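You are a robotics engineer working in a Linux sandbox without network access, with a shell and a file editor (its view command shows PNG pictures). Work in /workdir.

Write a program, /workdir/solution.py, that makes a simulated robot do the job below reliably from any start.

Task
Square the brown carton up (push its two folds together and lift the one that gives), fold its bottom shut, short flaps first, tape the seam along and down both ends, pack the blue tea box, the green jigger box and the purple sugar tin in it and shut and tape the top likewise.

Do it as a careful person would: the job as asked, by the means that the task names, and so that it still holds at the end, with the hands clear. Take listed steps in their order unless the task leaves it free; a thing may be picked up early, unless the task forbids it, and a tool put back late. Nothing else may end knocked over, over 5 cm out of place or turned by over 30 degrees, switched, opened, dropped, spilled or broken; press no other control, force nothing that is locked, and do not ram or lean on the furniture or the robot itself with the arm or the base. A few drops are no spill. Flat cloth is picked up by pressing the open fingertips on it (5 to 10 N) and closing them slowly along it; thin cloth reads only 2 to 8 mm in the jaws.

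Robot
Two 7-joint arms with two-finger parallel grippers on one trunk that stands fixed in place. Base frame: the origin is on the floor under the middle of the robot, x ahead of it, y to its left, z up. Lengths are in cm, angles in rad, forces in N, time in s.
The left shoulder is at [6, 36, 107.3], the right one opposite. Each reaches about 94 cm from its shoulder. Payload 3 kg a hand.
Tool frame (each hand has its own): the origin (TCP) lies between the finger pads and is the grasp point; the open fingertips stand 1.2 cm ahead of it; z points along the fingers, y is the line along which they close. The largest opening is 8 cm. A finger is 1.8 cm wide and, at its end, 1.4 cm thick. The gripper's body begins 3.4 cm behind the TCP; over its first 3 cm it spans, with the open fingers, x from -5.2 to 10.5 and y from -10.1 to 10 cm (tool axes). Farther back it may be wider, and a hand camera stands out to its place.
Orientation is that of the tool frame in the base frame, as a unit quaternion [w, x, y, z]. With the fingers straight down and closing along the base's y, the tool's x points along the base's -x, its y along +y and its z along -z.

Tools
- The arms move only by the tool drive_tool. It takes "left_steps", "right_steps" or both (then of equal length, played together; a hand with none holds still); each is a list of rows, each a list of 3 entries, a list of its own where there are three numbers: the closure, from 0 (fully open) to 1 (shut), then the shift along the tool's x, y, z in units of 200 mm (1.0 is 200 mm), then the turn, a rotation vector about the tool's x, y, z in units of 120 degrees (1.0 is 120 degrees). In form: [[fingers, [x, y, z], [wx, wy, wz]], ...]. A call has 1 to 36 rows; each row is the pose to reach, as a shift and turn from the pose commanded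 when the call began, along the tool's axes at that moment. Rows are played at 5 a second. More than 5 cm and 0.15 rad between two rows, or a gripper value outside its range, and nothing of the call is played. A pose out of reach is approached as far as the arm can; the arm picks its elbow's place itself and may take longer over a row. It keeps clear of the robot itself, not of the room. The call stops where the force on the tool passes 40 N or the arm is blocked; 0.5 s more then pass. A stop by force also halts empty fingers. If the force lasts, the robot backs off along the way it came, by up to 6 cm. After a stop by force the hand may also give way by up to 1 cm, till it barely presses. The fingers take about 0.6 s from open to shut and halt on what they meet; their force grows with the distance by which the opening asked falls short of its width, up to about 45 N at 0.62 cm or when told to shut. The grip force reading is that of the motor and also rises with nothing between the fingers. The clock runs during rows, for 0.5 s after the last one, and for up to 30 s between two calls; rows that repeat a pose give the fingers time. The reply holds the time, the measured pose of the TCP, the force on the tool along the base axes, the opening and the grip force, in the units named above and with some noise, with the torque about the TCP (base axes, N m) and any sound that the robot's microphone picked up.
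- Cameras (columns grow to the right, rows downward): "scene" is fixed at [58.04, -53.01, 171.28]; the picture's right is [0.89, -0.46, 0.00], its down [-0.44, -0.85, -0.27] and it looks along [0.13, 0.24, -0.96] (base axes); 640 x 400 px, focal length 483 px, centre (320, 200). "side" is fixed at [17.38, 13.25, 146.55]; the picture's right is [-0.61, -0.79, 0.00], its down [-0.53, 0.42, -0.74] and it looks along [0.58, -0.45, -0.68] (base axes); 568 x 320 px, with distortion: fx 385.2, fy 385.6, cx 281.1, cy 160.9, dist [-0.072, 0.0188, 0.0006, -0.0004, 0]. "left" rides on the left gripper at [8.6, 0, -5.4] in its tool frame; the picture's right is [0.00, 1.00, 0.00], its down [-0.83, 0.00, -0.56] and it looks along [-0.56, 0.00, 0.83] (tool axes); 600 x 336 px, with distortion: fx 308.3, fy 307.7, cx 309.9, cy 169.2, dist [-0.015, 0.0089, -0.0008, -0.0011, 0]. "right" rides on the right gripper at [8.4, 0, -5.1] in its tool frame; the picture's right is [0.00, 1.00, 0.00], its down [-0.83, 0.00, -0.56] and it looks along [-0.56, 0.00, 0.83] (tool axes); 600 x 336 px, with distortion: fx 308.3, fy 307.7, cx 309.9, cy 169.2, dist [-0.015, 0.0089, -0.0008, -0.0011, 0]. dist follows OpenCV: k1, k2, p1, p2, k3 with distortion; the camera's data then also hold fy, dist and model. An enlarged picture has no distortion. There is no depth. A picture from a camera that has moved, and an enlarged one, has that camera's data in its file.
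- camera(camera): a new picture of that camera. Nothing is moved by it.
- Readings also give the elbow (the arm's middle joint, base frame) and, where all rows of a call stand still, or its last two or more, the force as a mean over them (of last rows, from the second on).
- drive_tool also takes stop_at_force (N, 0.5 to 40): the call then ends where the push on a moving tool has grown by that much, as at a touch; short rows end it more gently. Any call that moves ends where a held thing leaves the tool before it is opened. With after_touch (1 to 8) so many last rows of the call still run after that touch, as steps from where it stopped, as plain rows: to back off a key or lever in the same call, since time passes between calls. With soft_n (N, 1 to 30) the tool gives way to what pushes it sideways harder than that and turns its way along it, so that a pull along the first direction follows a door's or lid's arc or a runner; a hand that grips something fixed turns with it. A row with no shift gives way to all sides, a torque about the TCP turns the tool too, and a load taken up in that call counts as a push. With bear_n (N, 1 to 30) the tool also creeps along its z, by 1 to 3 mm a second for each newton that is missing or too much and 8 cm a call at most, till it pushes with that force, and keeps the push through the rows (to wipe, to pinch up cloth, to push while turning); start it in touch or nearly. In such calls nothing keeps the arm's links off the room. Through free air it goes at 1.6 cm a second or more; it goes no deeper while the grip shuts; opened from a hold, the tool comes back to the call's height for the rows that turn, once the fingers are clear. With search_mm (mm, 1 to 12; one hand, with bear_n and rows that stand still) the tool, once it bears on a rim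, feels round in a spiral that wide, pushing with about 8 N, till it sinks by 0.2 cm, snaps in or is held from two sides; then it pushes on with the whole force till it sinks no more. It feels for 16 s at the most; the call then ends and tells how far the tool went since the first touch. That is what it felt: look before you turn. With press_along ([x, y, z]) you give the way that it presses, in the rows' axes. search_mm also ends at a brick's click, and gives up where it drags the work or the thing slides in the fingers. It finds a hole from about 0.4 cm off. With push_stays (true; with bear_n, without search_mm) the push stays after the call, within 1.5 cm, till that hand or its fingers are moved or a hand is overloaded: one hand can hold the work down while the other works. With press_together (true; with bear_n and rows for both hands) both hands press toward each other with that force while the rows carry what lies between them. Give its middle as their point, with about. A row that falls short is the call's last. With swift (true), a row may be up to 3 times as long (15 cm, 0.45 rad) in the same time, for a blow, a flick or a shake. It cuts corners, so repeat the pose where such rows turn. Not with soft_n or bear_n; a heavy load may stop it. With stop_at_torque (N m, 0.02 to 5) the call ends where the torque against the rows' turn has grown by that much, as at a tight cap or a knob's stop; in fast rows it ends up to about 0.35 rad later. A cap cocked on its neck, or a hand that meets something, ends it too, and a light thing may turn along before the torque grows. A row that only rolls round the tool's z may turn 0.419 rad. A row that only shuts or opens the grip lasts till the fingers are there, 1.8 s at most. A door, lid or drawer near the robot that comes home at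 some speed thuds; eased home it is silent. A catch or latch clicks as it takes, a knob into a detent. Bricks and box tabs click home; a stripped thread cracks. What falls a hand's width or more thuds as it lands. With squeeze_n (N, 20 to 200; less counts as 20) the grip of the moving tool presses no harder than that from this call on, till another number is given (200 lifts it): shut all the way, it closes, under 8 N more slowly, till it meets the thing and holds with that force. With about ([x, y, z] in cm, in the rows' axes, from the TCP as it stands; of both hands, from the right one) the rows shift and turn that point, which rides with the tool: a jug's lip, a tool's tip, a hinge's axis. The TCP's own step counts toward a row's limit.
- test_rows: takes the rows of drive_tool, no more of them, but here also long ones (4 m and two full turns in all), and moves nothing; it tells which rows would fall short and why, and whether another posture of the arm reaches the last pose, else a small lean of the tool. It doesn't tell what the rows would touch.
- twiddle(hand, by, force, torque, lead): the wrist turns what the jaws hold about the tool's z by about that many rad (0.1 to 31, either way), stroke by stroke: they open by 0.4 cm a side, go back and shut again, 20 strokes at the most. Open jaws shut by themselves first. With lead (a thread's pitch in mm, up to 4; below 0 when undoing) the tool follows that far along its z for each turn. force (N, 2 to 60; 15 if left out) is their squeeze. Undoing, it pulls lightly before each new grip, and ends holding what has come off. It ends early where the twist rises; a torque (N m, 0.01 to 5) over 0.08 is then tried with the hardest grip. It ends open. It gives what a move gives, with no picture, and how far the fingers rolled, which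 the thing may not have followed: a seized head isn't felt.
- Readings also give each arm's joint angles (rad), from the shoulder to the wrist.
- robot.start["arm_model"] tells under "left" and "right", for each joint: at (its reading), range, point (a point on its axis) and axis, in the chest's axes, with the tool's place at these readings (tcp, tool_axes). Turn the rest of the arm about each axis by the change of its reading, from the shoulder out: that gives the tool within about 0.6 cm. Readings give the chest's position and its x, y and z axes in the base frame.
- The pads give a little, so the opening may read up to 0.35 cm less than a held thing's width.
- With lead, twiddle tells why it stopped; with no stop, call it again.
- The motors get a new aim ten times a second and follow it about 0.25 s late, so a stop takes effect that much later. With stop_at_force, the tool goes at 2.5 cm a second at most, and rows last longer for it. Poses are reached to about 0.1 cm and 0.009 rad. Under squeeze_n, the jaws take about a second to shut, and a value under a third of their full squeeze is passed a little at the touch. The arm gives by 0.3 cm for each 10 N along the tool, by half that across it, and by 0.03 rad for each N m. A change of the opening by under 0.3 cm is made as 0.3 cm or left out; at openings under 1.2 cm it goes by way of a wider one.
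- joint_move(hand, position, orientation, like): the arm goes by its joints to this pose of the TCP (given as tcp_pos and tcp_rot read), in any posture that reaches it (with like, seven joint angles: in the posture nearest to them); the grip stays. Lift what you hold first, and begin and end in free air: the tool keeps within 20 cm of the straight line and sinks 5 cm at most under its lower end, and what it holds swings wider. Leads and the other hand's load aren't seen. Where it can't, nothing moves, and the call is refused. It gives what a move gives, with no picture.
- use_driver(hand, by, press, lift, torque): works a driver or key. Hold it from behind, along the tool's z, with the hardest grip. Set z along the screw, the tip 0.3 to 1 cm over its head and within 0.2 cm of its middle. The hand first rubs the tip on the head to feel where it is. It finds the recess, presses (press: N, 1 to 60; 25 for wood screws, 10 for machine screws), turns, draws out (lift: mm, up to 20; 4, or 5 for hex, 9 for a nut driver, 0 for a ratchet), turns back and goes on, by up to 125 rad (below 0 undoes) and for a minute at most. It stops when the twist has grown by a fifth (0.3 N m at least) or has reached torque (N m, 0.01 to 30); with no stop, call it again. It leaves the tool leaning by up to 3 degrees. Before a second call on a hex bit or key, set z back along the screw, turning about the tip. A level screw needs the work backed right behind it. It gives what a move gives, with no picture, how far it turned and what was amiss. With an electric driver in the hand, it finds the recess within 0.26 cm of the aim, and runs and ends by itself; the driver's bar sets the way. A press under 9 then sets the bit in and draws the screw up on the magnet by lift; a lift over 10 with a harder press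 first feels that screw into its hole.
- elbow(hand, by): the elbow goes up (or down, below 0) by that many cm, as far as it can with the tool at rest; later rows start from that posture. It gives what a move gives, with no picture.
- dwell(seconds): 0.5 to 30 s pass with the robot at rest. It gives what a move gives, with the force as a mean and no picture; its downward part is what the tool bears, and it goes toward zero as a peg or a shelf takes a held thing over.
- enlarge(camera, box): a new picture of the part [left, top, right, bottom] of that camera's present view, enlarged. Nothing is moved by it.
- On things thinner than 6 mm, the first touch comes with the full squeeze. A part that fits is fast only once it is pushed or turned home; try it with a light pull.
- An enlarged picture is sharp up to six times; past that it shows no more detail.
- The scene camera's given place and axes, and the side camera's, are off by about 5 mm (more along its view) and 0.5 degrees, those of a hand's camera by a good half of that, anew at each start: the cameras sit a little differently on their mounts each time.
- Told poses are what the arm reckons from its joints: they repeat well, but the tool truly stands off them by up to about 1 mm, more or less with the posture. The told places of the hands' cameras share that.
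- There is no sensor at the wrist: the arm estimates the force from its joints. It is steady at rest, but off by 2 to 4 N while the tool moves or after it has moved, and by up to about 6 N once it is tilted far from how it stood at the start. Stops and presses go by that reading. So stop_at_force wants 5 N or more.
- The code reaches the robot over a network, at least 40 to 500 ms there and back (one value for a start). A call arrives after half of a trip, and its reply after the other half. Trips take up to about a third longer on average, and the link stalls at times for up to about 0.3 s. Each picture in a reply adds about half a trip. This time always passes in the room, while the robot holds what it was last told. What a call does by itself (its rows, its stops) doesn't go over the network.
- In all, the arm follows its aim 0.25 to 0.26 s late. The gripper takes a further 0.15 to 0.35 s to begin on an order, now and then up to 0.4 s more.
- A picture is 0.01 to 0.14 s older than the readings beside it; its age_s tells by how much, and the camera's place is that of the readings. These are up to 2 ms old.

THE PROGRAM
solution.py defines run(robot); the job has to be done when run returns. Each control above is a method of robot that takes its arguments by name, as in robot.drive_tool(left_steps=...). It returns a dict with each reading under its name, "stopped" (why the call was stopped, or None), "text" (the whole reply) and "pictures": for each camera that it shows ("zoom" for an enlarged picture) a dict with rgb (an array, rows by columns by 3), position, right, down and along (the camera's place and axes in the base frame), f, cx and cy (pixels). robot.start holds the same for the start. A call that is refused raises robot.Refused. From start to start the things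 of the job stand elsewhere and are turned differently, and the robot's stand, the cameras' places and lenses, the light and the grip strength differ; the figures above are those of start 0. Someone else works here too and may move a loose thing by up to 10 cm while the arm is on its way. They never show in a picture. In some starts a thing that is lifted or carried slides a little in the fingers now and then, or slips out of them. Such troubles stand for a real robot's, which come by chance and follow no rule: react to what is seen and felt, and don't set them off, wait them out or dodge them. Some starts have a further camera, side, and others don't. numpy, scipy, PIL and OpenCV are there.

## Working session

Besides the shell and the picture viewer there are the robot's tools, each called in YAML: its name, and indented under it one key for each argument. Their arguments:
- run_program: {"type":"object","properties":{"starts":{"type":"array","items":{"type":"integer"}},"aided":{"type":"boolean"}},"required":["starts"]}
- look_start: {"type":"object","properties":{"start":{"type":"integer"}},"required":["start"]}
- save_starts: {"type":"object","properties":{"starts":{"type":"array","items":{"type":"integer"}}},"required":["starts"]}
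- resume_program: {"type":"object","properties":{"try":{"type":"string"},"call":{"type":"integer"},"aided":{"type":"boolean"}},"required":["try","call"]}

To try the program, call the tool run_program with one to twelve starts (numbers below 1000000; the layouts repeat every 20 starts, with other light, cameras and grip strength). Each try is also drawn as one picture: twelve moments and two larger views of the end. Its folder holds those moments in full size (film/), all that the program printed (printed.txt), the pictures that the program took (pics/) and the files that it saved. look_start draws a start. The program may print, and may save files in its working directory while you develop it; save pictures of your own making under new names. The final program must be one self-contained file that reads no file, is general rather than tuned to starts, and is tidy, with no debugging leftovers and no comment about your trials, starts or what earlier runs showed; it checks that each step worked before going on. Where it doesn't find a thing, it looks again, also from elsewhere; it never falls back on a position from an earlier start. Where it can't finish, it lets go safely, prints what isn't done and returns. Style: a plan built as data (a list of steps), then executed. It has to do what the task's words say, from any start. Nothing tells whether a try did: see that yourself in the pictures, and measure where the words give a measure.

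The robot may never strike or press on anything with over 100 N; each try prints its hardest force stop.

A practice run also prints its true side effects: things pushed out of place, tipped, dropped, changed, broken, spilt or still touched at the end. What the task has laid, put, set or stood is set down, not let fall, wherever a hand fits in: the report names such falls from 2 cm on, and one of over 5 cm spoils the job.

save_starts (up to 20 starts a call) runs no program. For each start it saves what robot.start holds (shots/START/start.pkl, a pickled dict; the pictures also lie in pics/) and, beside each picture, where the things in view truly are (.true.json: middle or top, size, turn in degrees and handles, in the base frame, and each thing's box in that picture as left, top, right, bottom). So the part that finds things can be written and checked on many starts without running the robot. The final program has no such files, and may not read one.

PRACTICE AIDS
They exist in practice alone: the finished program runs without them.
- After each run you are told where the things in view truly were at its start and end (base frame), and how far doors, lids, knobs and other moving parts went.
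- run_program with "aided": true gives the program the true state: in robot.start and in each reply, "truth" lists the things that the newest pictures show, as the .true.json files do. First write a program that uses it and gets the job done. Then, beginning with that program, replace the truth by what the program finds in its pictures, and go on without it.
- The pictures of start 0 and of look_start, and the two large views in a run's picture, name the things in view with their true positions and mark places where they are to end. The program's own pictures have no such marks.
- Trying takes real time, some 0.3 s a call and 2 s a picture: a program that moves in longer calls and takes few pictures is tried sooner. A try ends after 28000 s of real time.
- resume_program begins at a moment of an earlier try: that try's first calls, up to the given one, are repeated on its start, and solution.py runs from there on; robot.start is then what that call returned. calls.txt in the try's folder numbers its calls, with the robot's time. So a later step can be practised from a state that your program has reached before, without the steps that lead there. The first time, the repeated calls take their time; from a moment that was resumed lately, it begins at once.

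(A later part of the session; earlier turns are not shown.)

```bash
cd /workdir && ls prog ex && wc -l prog/*.py && cat build
```

```text
ex:
e1.py
e2.py
e3.py
e3a.py
e4.py
e5.py
e6.py

prog:
a_geom.py
b_rig.py
c_aided.py
c_sight.py
d_job.py
e_run.py
z_dev.py
   132 prog/a_geom.py
   253 prog/b_rig.py
    37 prog/c_aided.py
   487 prog/c_sight.py
  1050 prog/d_job.py
    24 prog/e_run.py
   132 prog/z_dev.py
  2115 total
#!/usr/bin/env python3
"""build [final] [last=N] [from=RUN:STEP] [inspect] [noretry]"""
import sys, json, glob, re
a = sys.argv[1:]; opt = dict(x.split('=') for x in a if '=' in x)
R = lambda n: open('/workdir/prog/%s.py' % n).read()
s = R('a_geom') + R('b_rig') + R('c_sight') + R('d_job') + R('e_run')
if 'final' in a:
    s = re.sub(r'\n *DEBUG\.append.*', '', s).replace('\n\nDEBUG = []\n', '')
else:
    state, first = None, 0
    if 'from' in opt:
        run, first = opt['from'].split(':'); first = int(first)
        d = glob.glob('/workdir/runs/%s*' % run)[0]
        state = [j for j in map(json.loads, open(d + '/states.txt')) if j['step'] == first][0]
        if 'call' in opt: state.update(call=int(opt['call']), aim=None, home=[j for j in map(json.loads, open(d + '/states.txt'))][-1]['home'] or eval(opt.get('home', 'None')))
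        print('resume', d, 'call', state['call'])
    s += '\nINSPECT, RETRY, DROPS = %r, %r, %d' % ('inspect' in a, 'noretry' not in a, int(opt.get('drops', 0)))
    s += '\nSTATE = %r\nFIRST, LAST = %d, %d\n' % (state, first, int(opt.get('last', 99))) + R('z_dev')
open('/workdir/solution.py', 'w').write(s)
```

```bash
cd /workdir && grep -n "def \|^class " prog/d_job.py
```

```text
5:def clasp(side, middle, across, half, gap, roll):
13:class Flaps:
16:    def __init__(self, carton, top, pair):
21:    def axes(self, side, angle):
26:    def on_face(self, side, angle, radius, slope, gap=0.0, camera=-1, face=1):
33:    def under_finger(self, side, angle, radius, gap=0.0):
42:    def on_edge(self, side, angle, slope, gap=0.0):
49:def by_butt(gun, turn=0, pitch=0, lift=0.0, tilt=0):
57:def clearance(points, blocks):
67:class Grasp:
73:    def __init__(self, name, hand, turn, pitch=0, roll=0, back=0.0, depth=2.2, skew=0, slack=2.4):
79:    def pose(self, place, held=False):
87:    def clear(self, place, blocks, held=False):
98:def moving_grasps(name):
105:    def awkwardness(way):
112:def touches(name):
118:def packing_grasps(name):
131:class Bench:
134:    def __init__(self, edge):
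151:class Job:
154:    def __init__(self, robot):
163:    def top(self):
167:    def headroom(self):
173:    def survey(self):
181:    def close_in(self, approach, place, cm, degrees, what, finder, *arguments):
194:    def close_in_on_carton(self, approach, cm=1.2, degrees=5):
195:        def to(place):
200:    def confirm(self, complaint, form, place=None):
209:    def looks_like(self, form, place):
222:    def blocks(self, but):
230:    def choose(self, grasps, place, held=False):
240:    def hover(self, hand, p, R, closure, height, over):
249:    def reach_for(self, name, grasps):
253:        def approach(place):
263:    def take(self, name, grasps):
276:    def room(self, name, place):
282:    def slide(self, name):
288:        def merit(way):
299:    def move_item(self, name):
306:    def check_hold(self):
313:    def set_down(self):
326:    def free_spot(self, grasp):
335:    def aside(self, name):
339:    def see_items(self):
346:    def make_room(self):
361:    def drag(self):
368:        def pose(hand, share, height):
373:        def approach():
388:    def lay_out(self):
395:    def fold_pose(self, side, opened, press=0.0, lift=0.0, lean=None, roll=None):
411:    def squeeze(self, free):
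414:    def square_up(self):
419:        def squeezing(side, press, lift=0.0):
422:        def approach():
457:    def grip_walls(self, pose, across):
464:    def stand_up(self):
468:        def pose(side, gap, turned=0, height=HALF_WIDTH):
473:        def approach():
487:    def flaps(self, pair):
492:    def fold_short_flaps(self, pose, sure, deepest):
507:    def fold_bottom_short_flaps(self):
508:        def pose(side, angle, gap=0):
514:    def turn_carton(self):
518:        def pose(share, lift):
522:        def approach():
539:    def come_down(self, pose, closure):
543:        def approach():
552:    def draw_back(self):
558:    def fold_top_short_flaps(self):
560:        def at_end(side, angle, gap=0):
563:        def on_face(side, angle):
569:    def on_long_flap(self, side, angle, gap=0):
573:    def press_long_flaps(self, hands):
579:    def leave_long_flaps(self, resting):
585:    def fold_bottom_long_flaps(self):
591:    def fold_top_long_flaps(self):
596:        def on_near_end(lift):
599:        def at_end(side, angle=-92, gap=3):
602:        def fold(hand):
616:    def carry(self, goal, form, roll, along=0.0):
621:        def pose(side, gap, share=0, height=first, rolled=None):
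625:        def over(place, hand, height, slope):
628:        def approach():
642:    def turn_over(self):
645:    def move_carton(self, purpose):
651:    def splay_flaps(self, pair, bend):
655:        def pose(side, angle, gap=0):
668:    def packed(self, name):
671:    def pack(self, name, along):
684:    def lower_in(self, grasp, along):
688:        def pose(height, nudge=0.0):
692:        def approach():
697:        def goes_in(nudge):
713:    def gun_pose(self, point, where, axes):
718:    def gun_grasp(self, gun):
727:    def roller(self, x, z, lean, y=0):
733:    def gun_way(self, gun):
741:    def holds_gun(self):
744:    def check_gun(self):
747:    def close_in_on_gun(self, pose, closure):
751:        def approach(gun):
757:    def grip_handle(self, pose, squeeze):
766:    def tumble(self, gun):
773:    def topple_gun(self):
777:        def on_rim(gun):
786:    def pull_gun(self):
792:        def on_roll(gun):
809:    def swing_gun(self):
827:    def find_gun(self):
856:    def take_gun(self):
862:    def check_seat(self):
865:    def lay_gun_down(self):
877:    def put_gun_back(self):
888:    def hold_down(self, x, y, R):
893:        def pose(angle, gap=0.0):
904:    def roll(self, stations, step=0.5):
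908:    def press_along(self, way, steps, inward, free, force, give):
917:    def shut_long_flaps(self):
921:        def near_end():
924:        def approach():
935:    def tape_far_end(self):
949:    def tape_along(self):
962:    def tape_near_end(self):
977:    def taped(self):
990:    def tape_seam(self):
1007:    def clear_hands(self):
1010:    def let_go(self):
```

```bash
cd /workdir && cat prog/a_geom.py prog/b_rig.py
```

```text
"""Squares a flat carton up, shuts and tapes its bottom, packs three things and shuts and tapes its top."""
import collections
import contextlib
import itertools
import math

import cv2
import numpy as np
from scipy.optimize import least_squares
from scipy.spatial.transform import Rotation

# ---------------------------------------------------------------- geometry (cm, degrees, N)

X, Y, Z = np.eye(3)
TABLE = 74.0
HANDS = ('left', 'right')
SIDE = {'left': -1, 'right': 1}


def vec(*parts):
    return np.array(parts, float)


def unit(v):
    return np.asarray(v, float) / np.linalg.norm(v)


def sind(angle):
    return math.sin(math.radians(angle))


def cosd(angle):
    return math.cos(math.radians(angle))


def wrap(angle, period=360):
    return (angle + period / 2) % period - period / 2


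def heading(yaw):
    return vec(cosd(yaw), sind(yaw), 0)


def bearing(v):
    return math.degrees(math.atan2(v[1], v[0]))


def spin(rotvec):
    return cv2.Rodrigues(np.asarray(rotvec, float))[0]


def rotvec_of(R):
    return Rotation.from_matrix(R).as_rotvec()


def rot(axis, angle):
    return spin(unit(axis) * math.radians(angle))


def frame(z, x):
    """The tool's axes, fingers along z and the camera's side toward x."""
    z = unit(z)
    x = unit(x - z * (x @ z))
    return np.column_stack([x, np.cross(z, x), z])


def upright(yaw, pitch=0.0, roll=0.0):
    """Fingers down and the camera toward yaw; pitch swings the fingers toward the camera's side, roll across."""
    return frame(-Z, heading(yaw)) @ rot(Y, pitch) @ rot(X, roll)


def facing(side, across, slope, camera, roll=0.0):
    """One of two hands that point at each other along `across`, sloping down; camera 1 is above, -1 below."""
    up = rot(across, -roll) @ Z
    inward = -side * across
    return frame(inward * cosd(slope) - up * sind(slope), camera * (up * cosd(slope) + inward * sind(slope)))


class Place:
    """A position and a turn on the table."""

    def __init__(self, x, y, yaw):
        self.c, self.yaw = vec(x, y, TABLE), yaw
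        self.ex, self.ey = heading(yaw), heading(yaw + 90)

    def at(self, x=0.0, y=0.0, z=0.0):
        return self.c + x * self.ex + y * self.ey + z * Z

    def shifted(self, x=0.0, y=0.0, turn=0.0):
        return Place(*self.at(x, y)[:2], self.yaw + turn)

    def toward(self, other, share):
        return Place(*(self.c + (other.c - self.c) * share)[:2], self.yaw + wrap(other.yaw - self.yaw) * share)

    def distance(self, other):
        return float(np.linalg.norm(self.c - other.c))

    def near(self, other, cm, degrees, period=360):
        return self.distance(other) <= cm and abs(wrap(self.yaw - other.yaw, period)) <= degrees

    def __repr__(self):
        return '(%.2f, %.2f, %.1f deg)' % (self.c[0], self.c[1], self.yaw)


# The fingers: the tips stand ahead of the TCP, and have this half width and this thickness.
TIP, TIP_HALF, TIP_THICK = 1.24, 0.9, 1.4

# The carton: half its outer length and width, the board, and its shut end's height above the table.
HALF_LENGTH, HALF_WIDTH, BOARD = 9.85, 6.85, 0.35
LONG_PANEL, SHORT_PANEL = 19.0, 13.0
BOTTOM_UP, TOP_UP = 16.88, 10.5
# Each pair of flaps: the hinges' distance from the middle and their depth under the shut end.
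FLAPS, FLAP_LENGTH = {'short': (9.67, 0.58), 'long': (6.67, 0.18)}, 6.6

# The things to pack: length, width and height.
BLUE, GREEN, TIN = 'blue tea box', 'green jigger box', 'purple sugar tin'
SIZES = {BLUE: (9.5, 5.0, 4.2), GREEN: (9.0, 4.4, 4.2), TIN: (5.6, 5.6, 4.0)}

# The tape gun as it lies, x from the handle toward the roller: where it is held, the roller's axis, its lower tip.
GUN_MIDDLE, GUN_ROLL, GUN_BUTT = vec(0, 0, 2.8), vec(3.75, 0.9, 2.8), vec(-13.2, -1.75, 2.8)
GUN_GRASP, GUN_ROLLER, GUN_NOSE = vec(-4.2, -1.75, 2.9), vec(14.15, -4.9, 2.9), vec(15.5, -4.9, 0)
ROLLER_RADIUS, HANDLE_WIDTH, HANDLE_BEYOND = 1.35, 2.2, 10.6


class Trouble(Exception):
    """A step did not go as it should."""


def need(condition, complaint):
    if not condition:
        raise Trouble(complaint)


# ---------------------------------------------------------------- the arms

class Arm:
    """The joint model of one arm."""

    def __init__(self, model, chest):
        self.zero = np.array(model['at'])
        self.low, self.high = np.array(model['range']).T
        self.points = np.array(model['point']) + chest
        self.axes = np.array([unit(axis) for axis in model['axis']])
        self.tcp = np.array(model['tcp']) + chest
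        self.R = Rotation.from_matrix(np.array(model['tool_axes']).T).as_matrix()
        self.shoulder = self.points[1]
        wrist = self.R.T @ (self.points[5] - self.tcp)
        self.wrist_back, self.wrist_aside = -wrist[2], math.hypot(*wrist[:2])

    def forward(self, q):
        R, t = np.eye(3), np.zeros(3)
        points, axes = np.empty((7, 3)), np.empty((7, 3))
        for i in range(7):
            points[i], axes[i] = R @ self.points[i] + t, R @ self.axes[i]
            R = R @ spin(self.axes[i] * (q[i] - self.zero[i]))
            t = points[i] - R @ self.points[i]
        return R @ self.tcp + t, R @ self.R, points, axes

    def solve(self, p, R, q, margin=0.1, free=(1, 1, 1, 1, 1, 1, 1)):
        """Joint angles near q that bring the tool to this pose, and by how much they miss it."""
        low, high = self.low + margin, self.high - margin
        for _ in range(30):
            now, turned, points, axes = self.forward(q)
            error = np.r_[(p - now) / 30, rotvec_of(R @ turned.T)]
            if np.linalg.norm(error) < 1e-3:
                break
            J = np.vstack([np.cross(axes, now - points).T / 30, axes.T]) * free
            for _ in range(2):
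                step = J.T @ np.linalg.solve(J @ J.T + 2e-3 * np.eye(6), error)
                J = J * ~(((q <= low) & (step < 0)) | ((q >= high) & (step > 0)))
            q = np.clip(q + step * min(1.0, 0.4 / (np.abs(step).max() + 1e-9)), low, high)
        return q, 30 * np.linalg.norm(error)

    def posture(self, p, R):
        """Joint angles for this pose with the elbow up, or None."""
        toward = bearing(p - R[:, 2] * self.wrist_back - self.shoulder) - bearing(self.tcp - self.shoulder)
        swing = self.zero[0] + self.zero[2] + self.axes[0][2] * math.radians(toward)
        for roll in (0.0, -2.6, 1.5):
            q, miss = self.solve(p, R, vec(swing, 0.6, 0, 1.6, 0, 1.1, roll), 0.15, (1, 1, 0, 1, 1, 1, 1))
            if miss < 0.2:
                return q
        return None

    def nearest_yaw(self, p, yaw):
        """The yaw nearest to this one that the wrist gives a hand whose fingers point down."""
        middle = bearing(p - self.shoulder) + 225
        return middle + np.clip(wrap(yaw - middle), -145, 145)

    def spare(self, p, R):
        """How much reach is left at this pose."""
        d = R.T @ (self.shoulder - p)
        return 71.6 - math.hypot(d[2] + self.wrist_back, math.hypot(*d[:2]) - self.wrist_aside)


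class Rig:
    """Both arms, moved through way points in the base frame."""

    REST = {'left': vec(46, 30, 106), 'right': vec(44, -46, 106)}

    def __init__(self, robot):
        self.robot, self.reply = robot, robot.start
        chest = np.array(robot.start['chest position'])
        self.arm = {h: Arm(robot.start['arm_model'][h], chest) for h in HANDS}
        self.aim = {h: self.pose(h) for h in HANDS}
        self.closure = {h: 1 - self.width(h) / 8 for h in HANDS}
        self.sounds, self.trail = [], []

    def pose(self, hand):
        w, x, y, z = self.reply[hand + '_tcp_rot']
        return np.array(self.reply[hand + '_tcp_pos'], float), Rotation.from_quat([x, y, z, w]).as_matrix()

    def force(self, hand):
        return np.array(self.reply[hand + '_force'], float)

    def width(self, hand):
        return self.reply[hand + '_width']

    def joints(self, hand):
        return np.array(self.reply[hand + '_joint angles'], float)

    def note(self, reply):
        self.reply = reply
        if reply.get('heard'):
            self.sounds.append(str(reply['heard']))

    def heard(self, sound):
        return any(sound in s for s in self.sounds)

    def rows(self, paths, step, turn):
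        """Cuts way points (position, axes, closure; None keeps the last) into rows that all hands play together."""
        last = {h: (*self.aim[h], self.closure[h]) for h in paths}
        rows = {h: [] for h in paths}
        for points in zip(*paths.values()):
            goal = {h: tuple(old if new is None else new for old, new in zip(last[h], (*point, None, None)))
                    for h, point in zip(paths, points)}
            moves = {h: (goal[h][0] - last[h][0], rotvec_of(last[h][1].T @ goal[h][1])) for h in paths}
            count = max(max(1, math.ceil(np.linalg.norm(d) / step), math.ceil(np.linalg.norm(w) / turn))
                        for d, w in moves.values())
            for h, (d, w) in moves.items():
                rows[h] += [(last[h][0] + d * k / count, last[h][1] @ spin(w * k / count), goal[h][2])
                            for k in range(1, count + 1)]
            last = goal
        return rows

    def play(self, paths, step=4.0, turn=0.13, **options):
        """Plays the paths. False if a touch that was asked for ended them; any other stop is trouble."""
        rows = self.rows(paths, step, turn)
        for first in range(0, len(next(iter(rows.values()))), 36):
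            part = {h: rows[h][first:first + 36] for h in rows}
            steps = {}
            for h in part:
                p0, R0 = self.aim[h]
                steps[h + '_steps'] = [[float(np.clip(closure, 0, 1)), (R0.T @ (p - p0) / 20).tolist(),
                                        (rotvec_of(R0.T @ R) / math.radians(120)).tolist()]
                                       for p, R, closure in part[h]]
            self.note(self.robot.drive_tool(**steps, **options))
            stopped, short = self.reply['stopped'], False
            self.extend_trail(part)
            for h in part:
                p, R, self.closure[h] = part[h][-1]
                now = self.pose(h)
                off = np.linalg.norm(now[0] - p) > 2.2 or np.linalg.norm(rotvec_of(now[1].T @ R)) > 0.12
                self.aim[h] = now if off else (p, R)
                short |= off
            if stopped:
                self.aim = {h: self.pose(h) for h in HANDS}
                need('stop_at_force' in options, 'a move was stopped: %s' % stopped)
                return False
            need(not short, 'an arm fell short of its aim')
        return True

    def anchor(self):
        """Reckons on from where the hands are, so that no small errors add up. They must be in free air."""
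        self.aim = {h: (self.pose(h)[0], self.aim[h][1]) for h in HANDS}

    def extend_trail(self, rows):
        """Notes the rows of a call, as far as they were played."""
        now = {h: self.pose(h) for h in rows}
        misses = sum(np.array([np.linalg.norm(p - now[h][0]) + 5 * np.linalg.norm(R - now[h][1]) for p, R, _ in rows[h]])
                     for h in rows)
        still = {h: (*self.aim[h], self.closure[h]) for h in HANDS}
        played = len(misses) - int(np.argmin(misses[::-1]))
        self.trail += [{**still, **{h: rows[h][k] for h in rows}} for k in range(played)]

    @contextlib.contextmanager
    def retracing(self):
        """Should trouble come up, the hands go back the way they came."""
        self.trail = [{h: (*self.aim[h], self.closure[h]) for h in HANDS}]
        try:
            yield
        except Trouble:
            self.play({h: [poses[h] for poses in reversed(self.trail)] for h in HANDS})
            raise

    def go(self, hand, p=None, R=None, closure=None, **options):
        return self.play({hand: [(p, R, closure)]}, **options)

    def shift(self, hand, by, **options):
        return self.go(hand, self.aim[hand][0] + by, **options)

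    def descend(self, hand, p, what):
        """Goes down to grasp something, feeling for anything in the way."""
        self.go(hand, p, step=1.0, stop_at_force=9)
        need(np.linalg.norm(self.aim[hand][0] - p) < 0.7, 'the fingers met something on the way down to the %s' % what)

    def both(self, pose, stations, hands=HANDS, **options):
        """Plays pose(side, *station) on both hands, or on those named."""
        return self.play({h: [pose(SIDE[h], *np.atleast_1d(s)) for s in stations] for h in hands}, **options)

    def jaws(self, hand, closure, rows=3, **options):
        self.play({hand: [(None, None, closure)] * rows}, **options)

    def wait(self, seconds):
        self.note(self.robot.dwell(seconds=seconds))

    def route(self, hand, p, R, count=12):
        """A straight way to a pose, on which the wrist turns as its joints allow."""
        arm, start, q0 = self.arm[hand], self.aim[hand][0], self.joints(hand)
        q1 = arm.posture(p, R)
        need(q1 is not None, 'the %s arm does not reach there' % hand)
        return [(start + (p - start) * k, arm.forward(q0 + (q1 - q0) * k)[1])
                for k in np.linspace(0, 1, count + 1)[1:-1]] + [(p, R)]

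    def travel(self, goals, closure=None):
        """Takes each hand through free air to its pose, and raises an elbow that has strayed."""
        self.play({h: [(*pose, closure) for pose in self.route(h, *goals[h])] for h in goals})
        for h in goals:
            if abs(self.joints(h)[2]) > 0.3:
                self.note(self.robot.elbow(hand=h, by=20))

    def above(self, hand, p, R, height):
        """The pose lifted to this height above the table, drawn in where the reach runs out."""
        p = vec(p[0], p[1], max(p[2], TABLE + height))
        while self.arm[hand].spare(p, R) < 0.3 and p[0] > 50:
            p = p + unit((self.arm[hand].shoulder - p) * (1, 1, 0)) * 0.5
        return p, R

    def rise(self, hands, height):
        paths = {h: [self.above(h, *self.aim[h], height)] for h in hands if self.aim[h][0][2] < TABLE + height - 0.1}
        if paths:
            self.play(paths)

    def rest(self, hands=HANDS):
        """Takes the hands up and out of the way, fingers down."""
        hands = [h for h in hands if np.linalg.norm(self.aim[h][0] - self.REST[h]) > 0.5]
        if hands:
            self.rise(hands, 27)
            self.travel({h: (self.REST[h], upright(180)) for h in hands})

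    def within_reach(self, hand, p, R):
        """The pose, leaning away from the shoulder as little as the reach demands."""
        across = np.cross(p - self.arm[hand].shoulder, Z)
        for lean in range(0, 25, 3):
            leaning = rot(across, lean) @ R
            if self.arm[hand].spare(p, leaning) > 0.6:
                break
        return p, leaning

    def forces(self):
        return {h: self.force(h) for h in HANDS}

    def push(self, hand, direction, free):
        """How hard a hand pushes this way, against the readings taken before the touch."""
        return float((free[hand] - self.force(hand)) @ direction)

    def bear(self, hands, direction, free, wanted, give=0.04, limit=1.2):
        """Moves hands that are in touch, or nearly, till each pushes with about the wanted force; gives how far."""
        moved = dict.fromkeys(hands, 0.0)
        for _ in range(7):
            lack = {h: wanted - self.push(h, direction, free) for h in hands}
            lack = {h: n if n > 0.2 * wanted else min(0, n + max(6, 0.5 * wanted)) for h, n in lack.items()}
            by = {h: np.clip(moved[h] + np.clip(lack[h] * give, -0.4, 0.4), -limit, limit) - moved[h] for h in hands}
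            if all(abs(d) < 0.02 for d in by.values()):
                break
            self.play({h: [(self.aim[h][0] + direction * by[h],)] for h in hands}, step=0.2)
            moved = {h: moved[h] + by[h] for h in hands}
        need(all(self.push(h, direction, free) > 0.4 * wanted for h in hands), 'nothing is there to press on')
        return moved

    def drag(self, hand, p, force, *offsets):
        """Presses the fingertips on what is expected at p, and draws it along."""
        free = self.forces()
        self.go(hand, p - Z * 1.5, step=0.25, stop_at_force=7)
        self.bear([hand], -Z, free, force)
        self.play({hand: [(self.aim[hand][0] + offset,) for offset in offsets]}, step=1.0)
```

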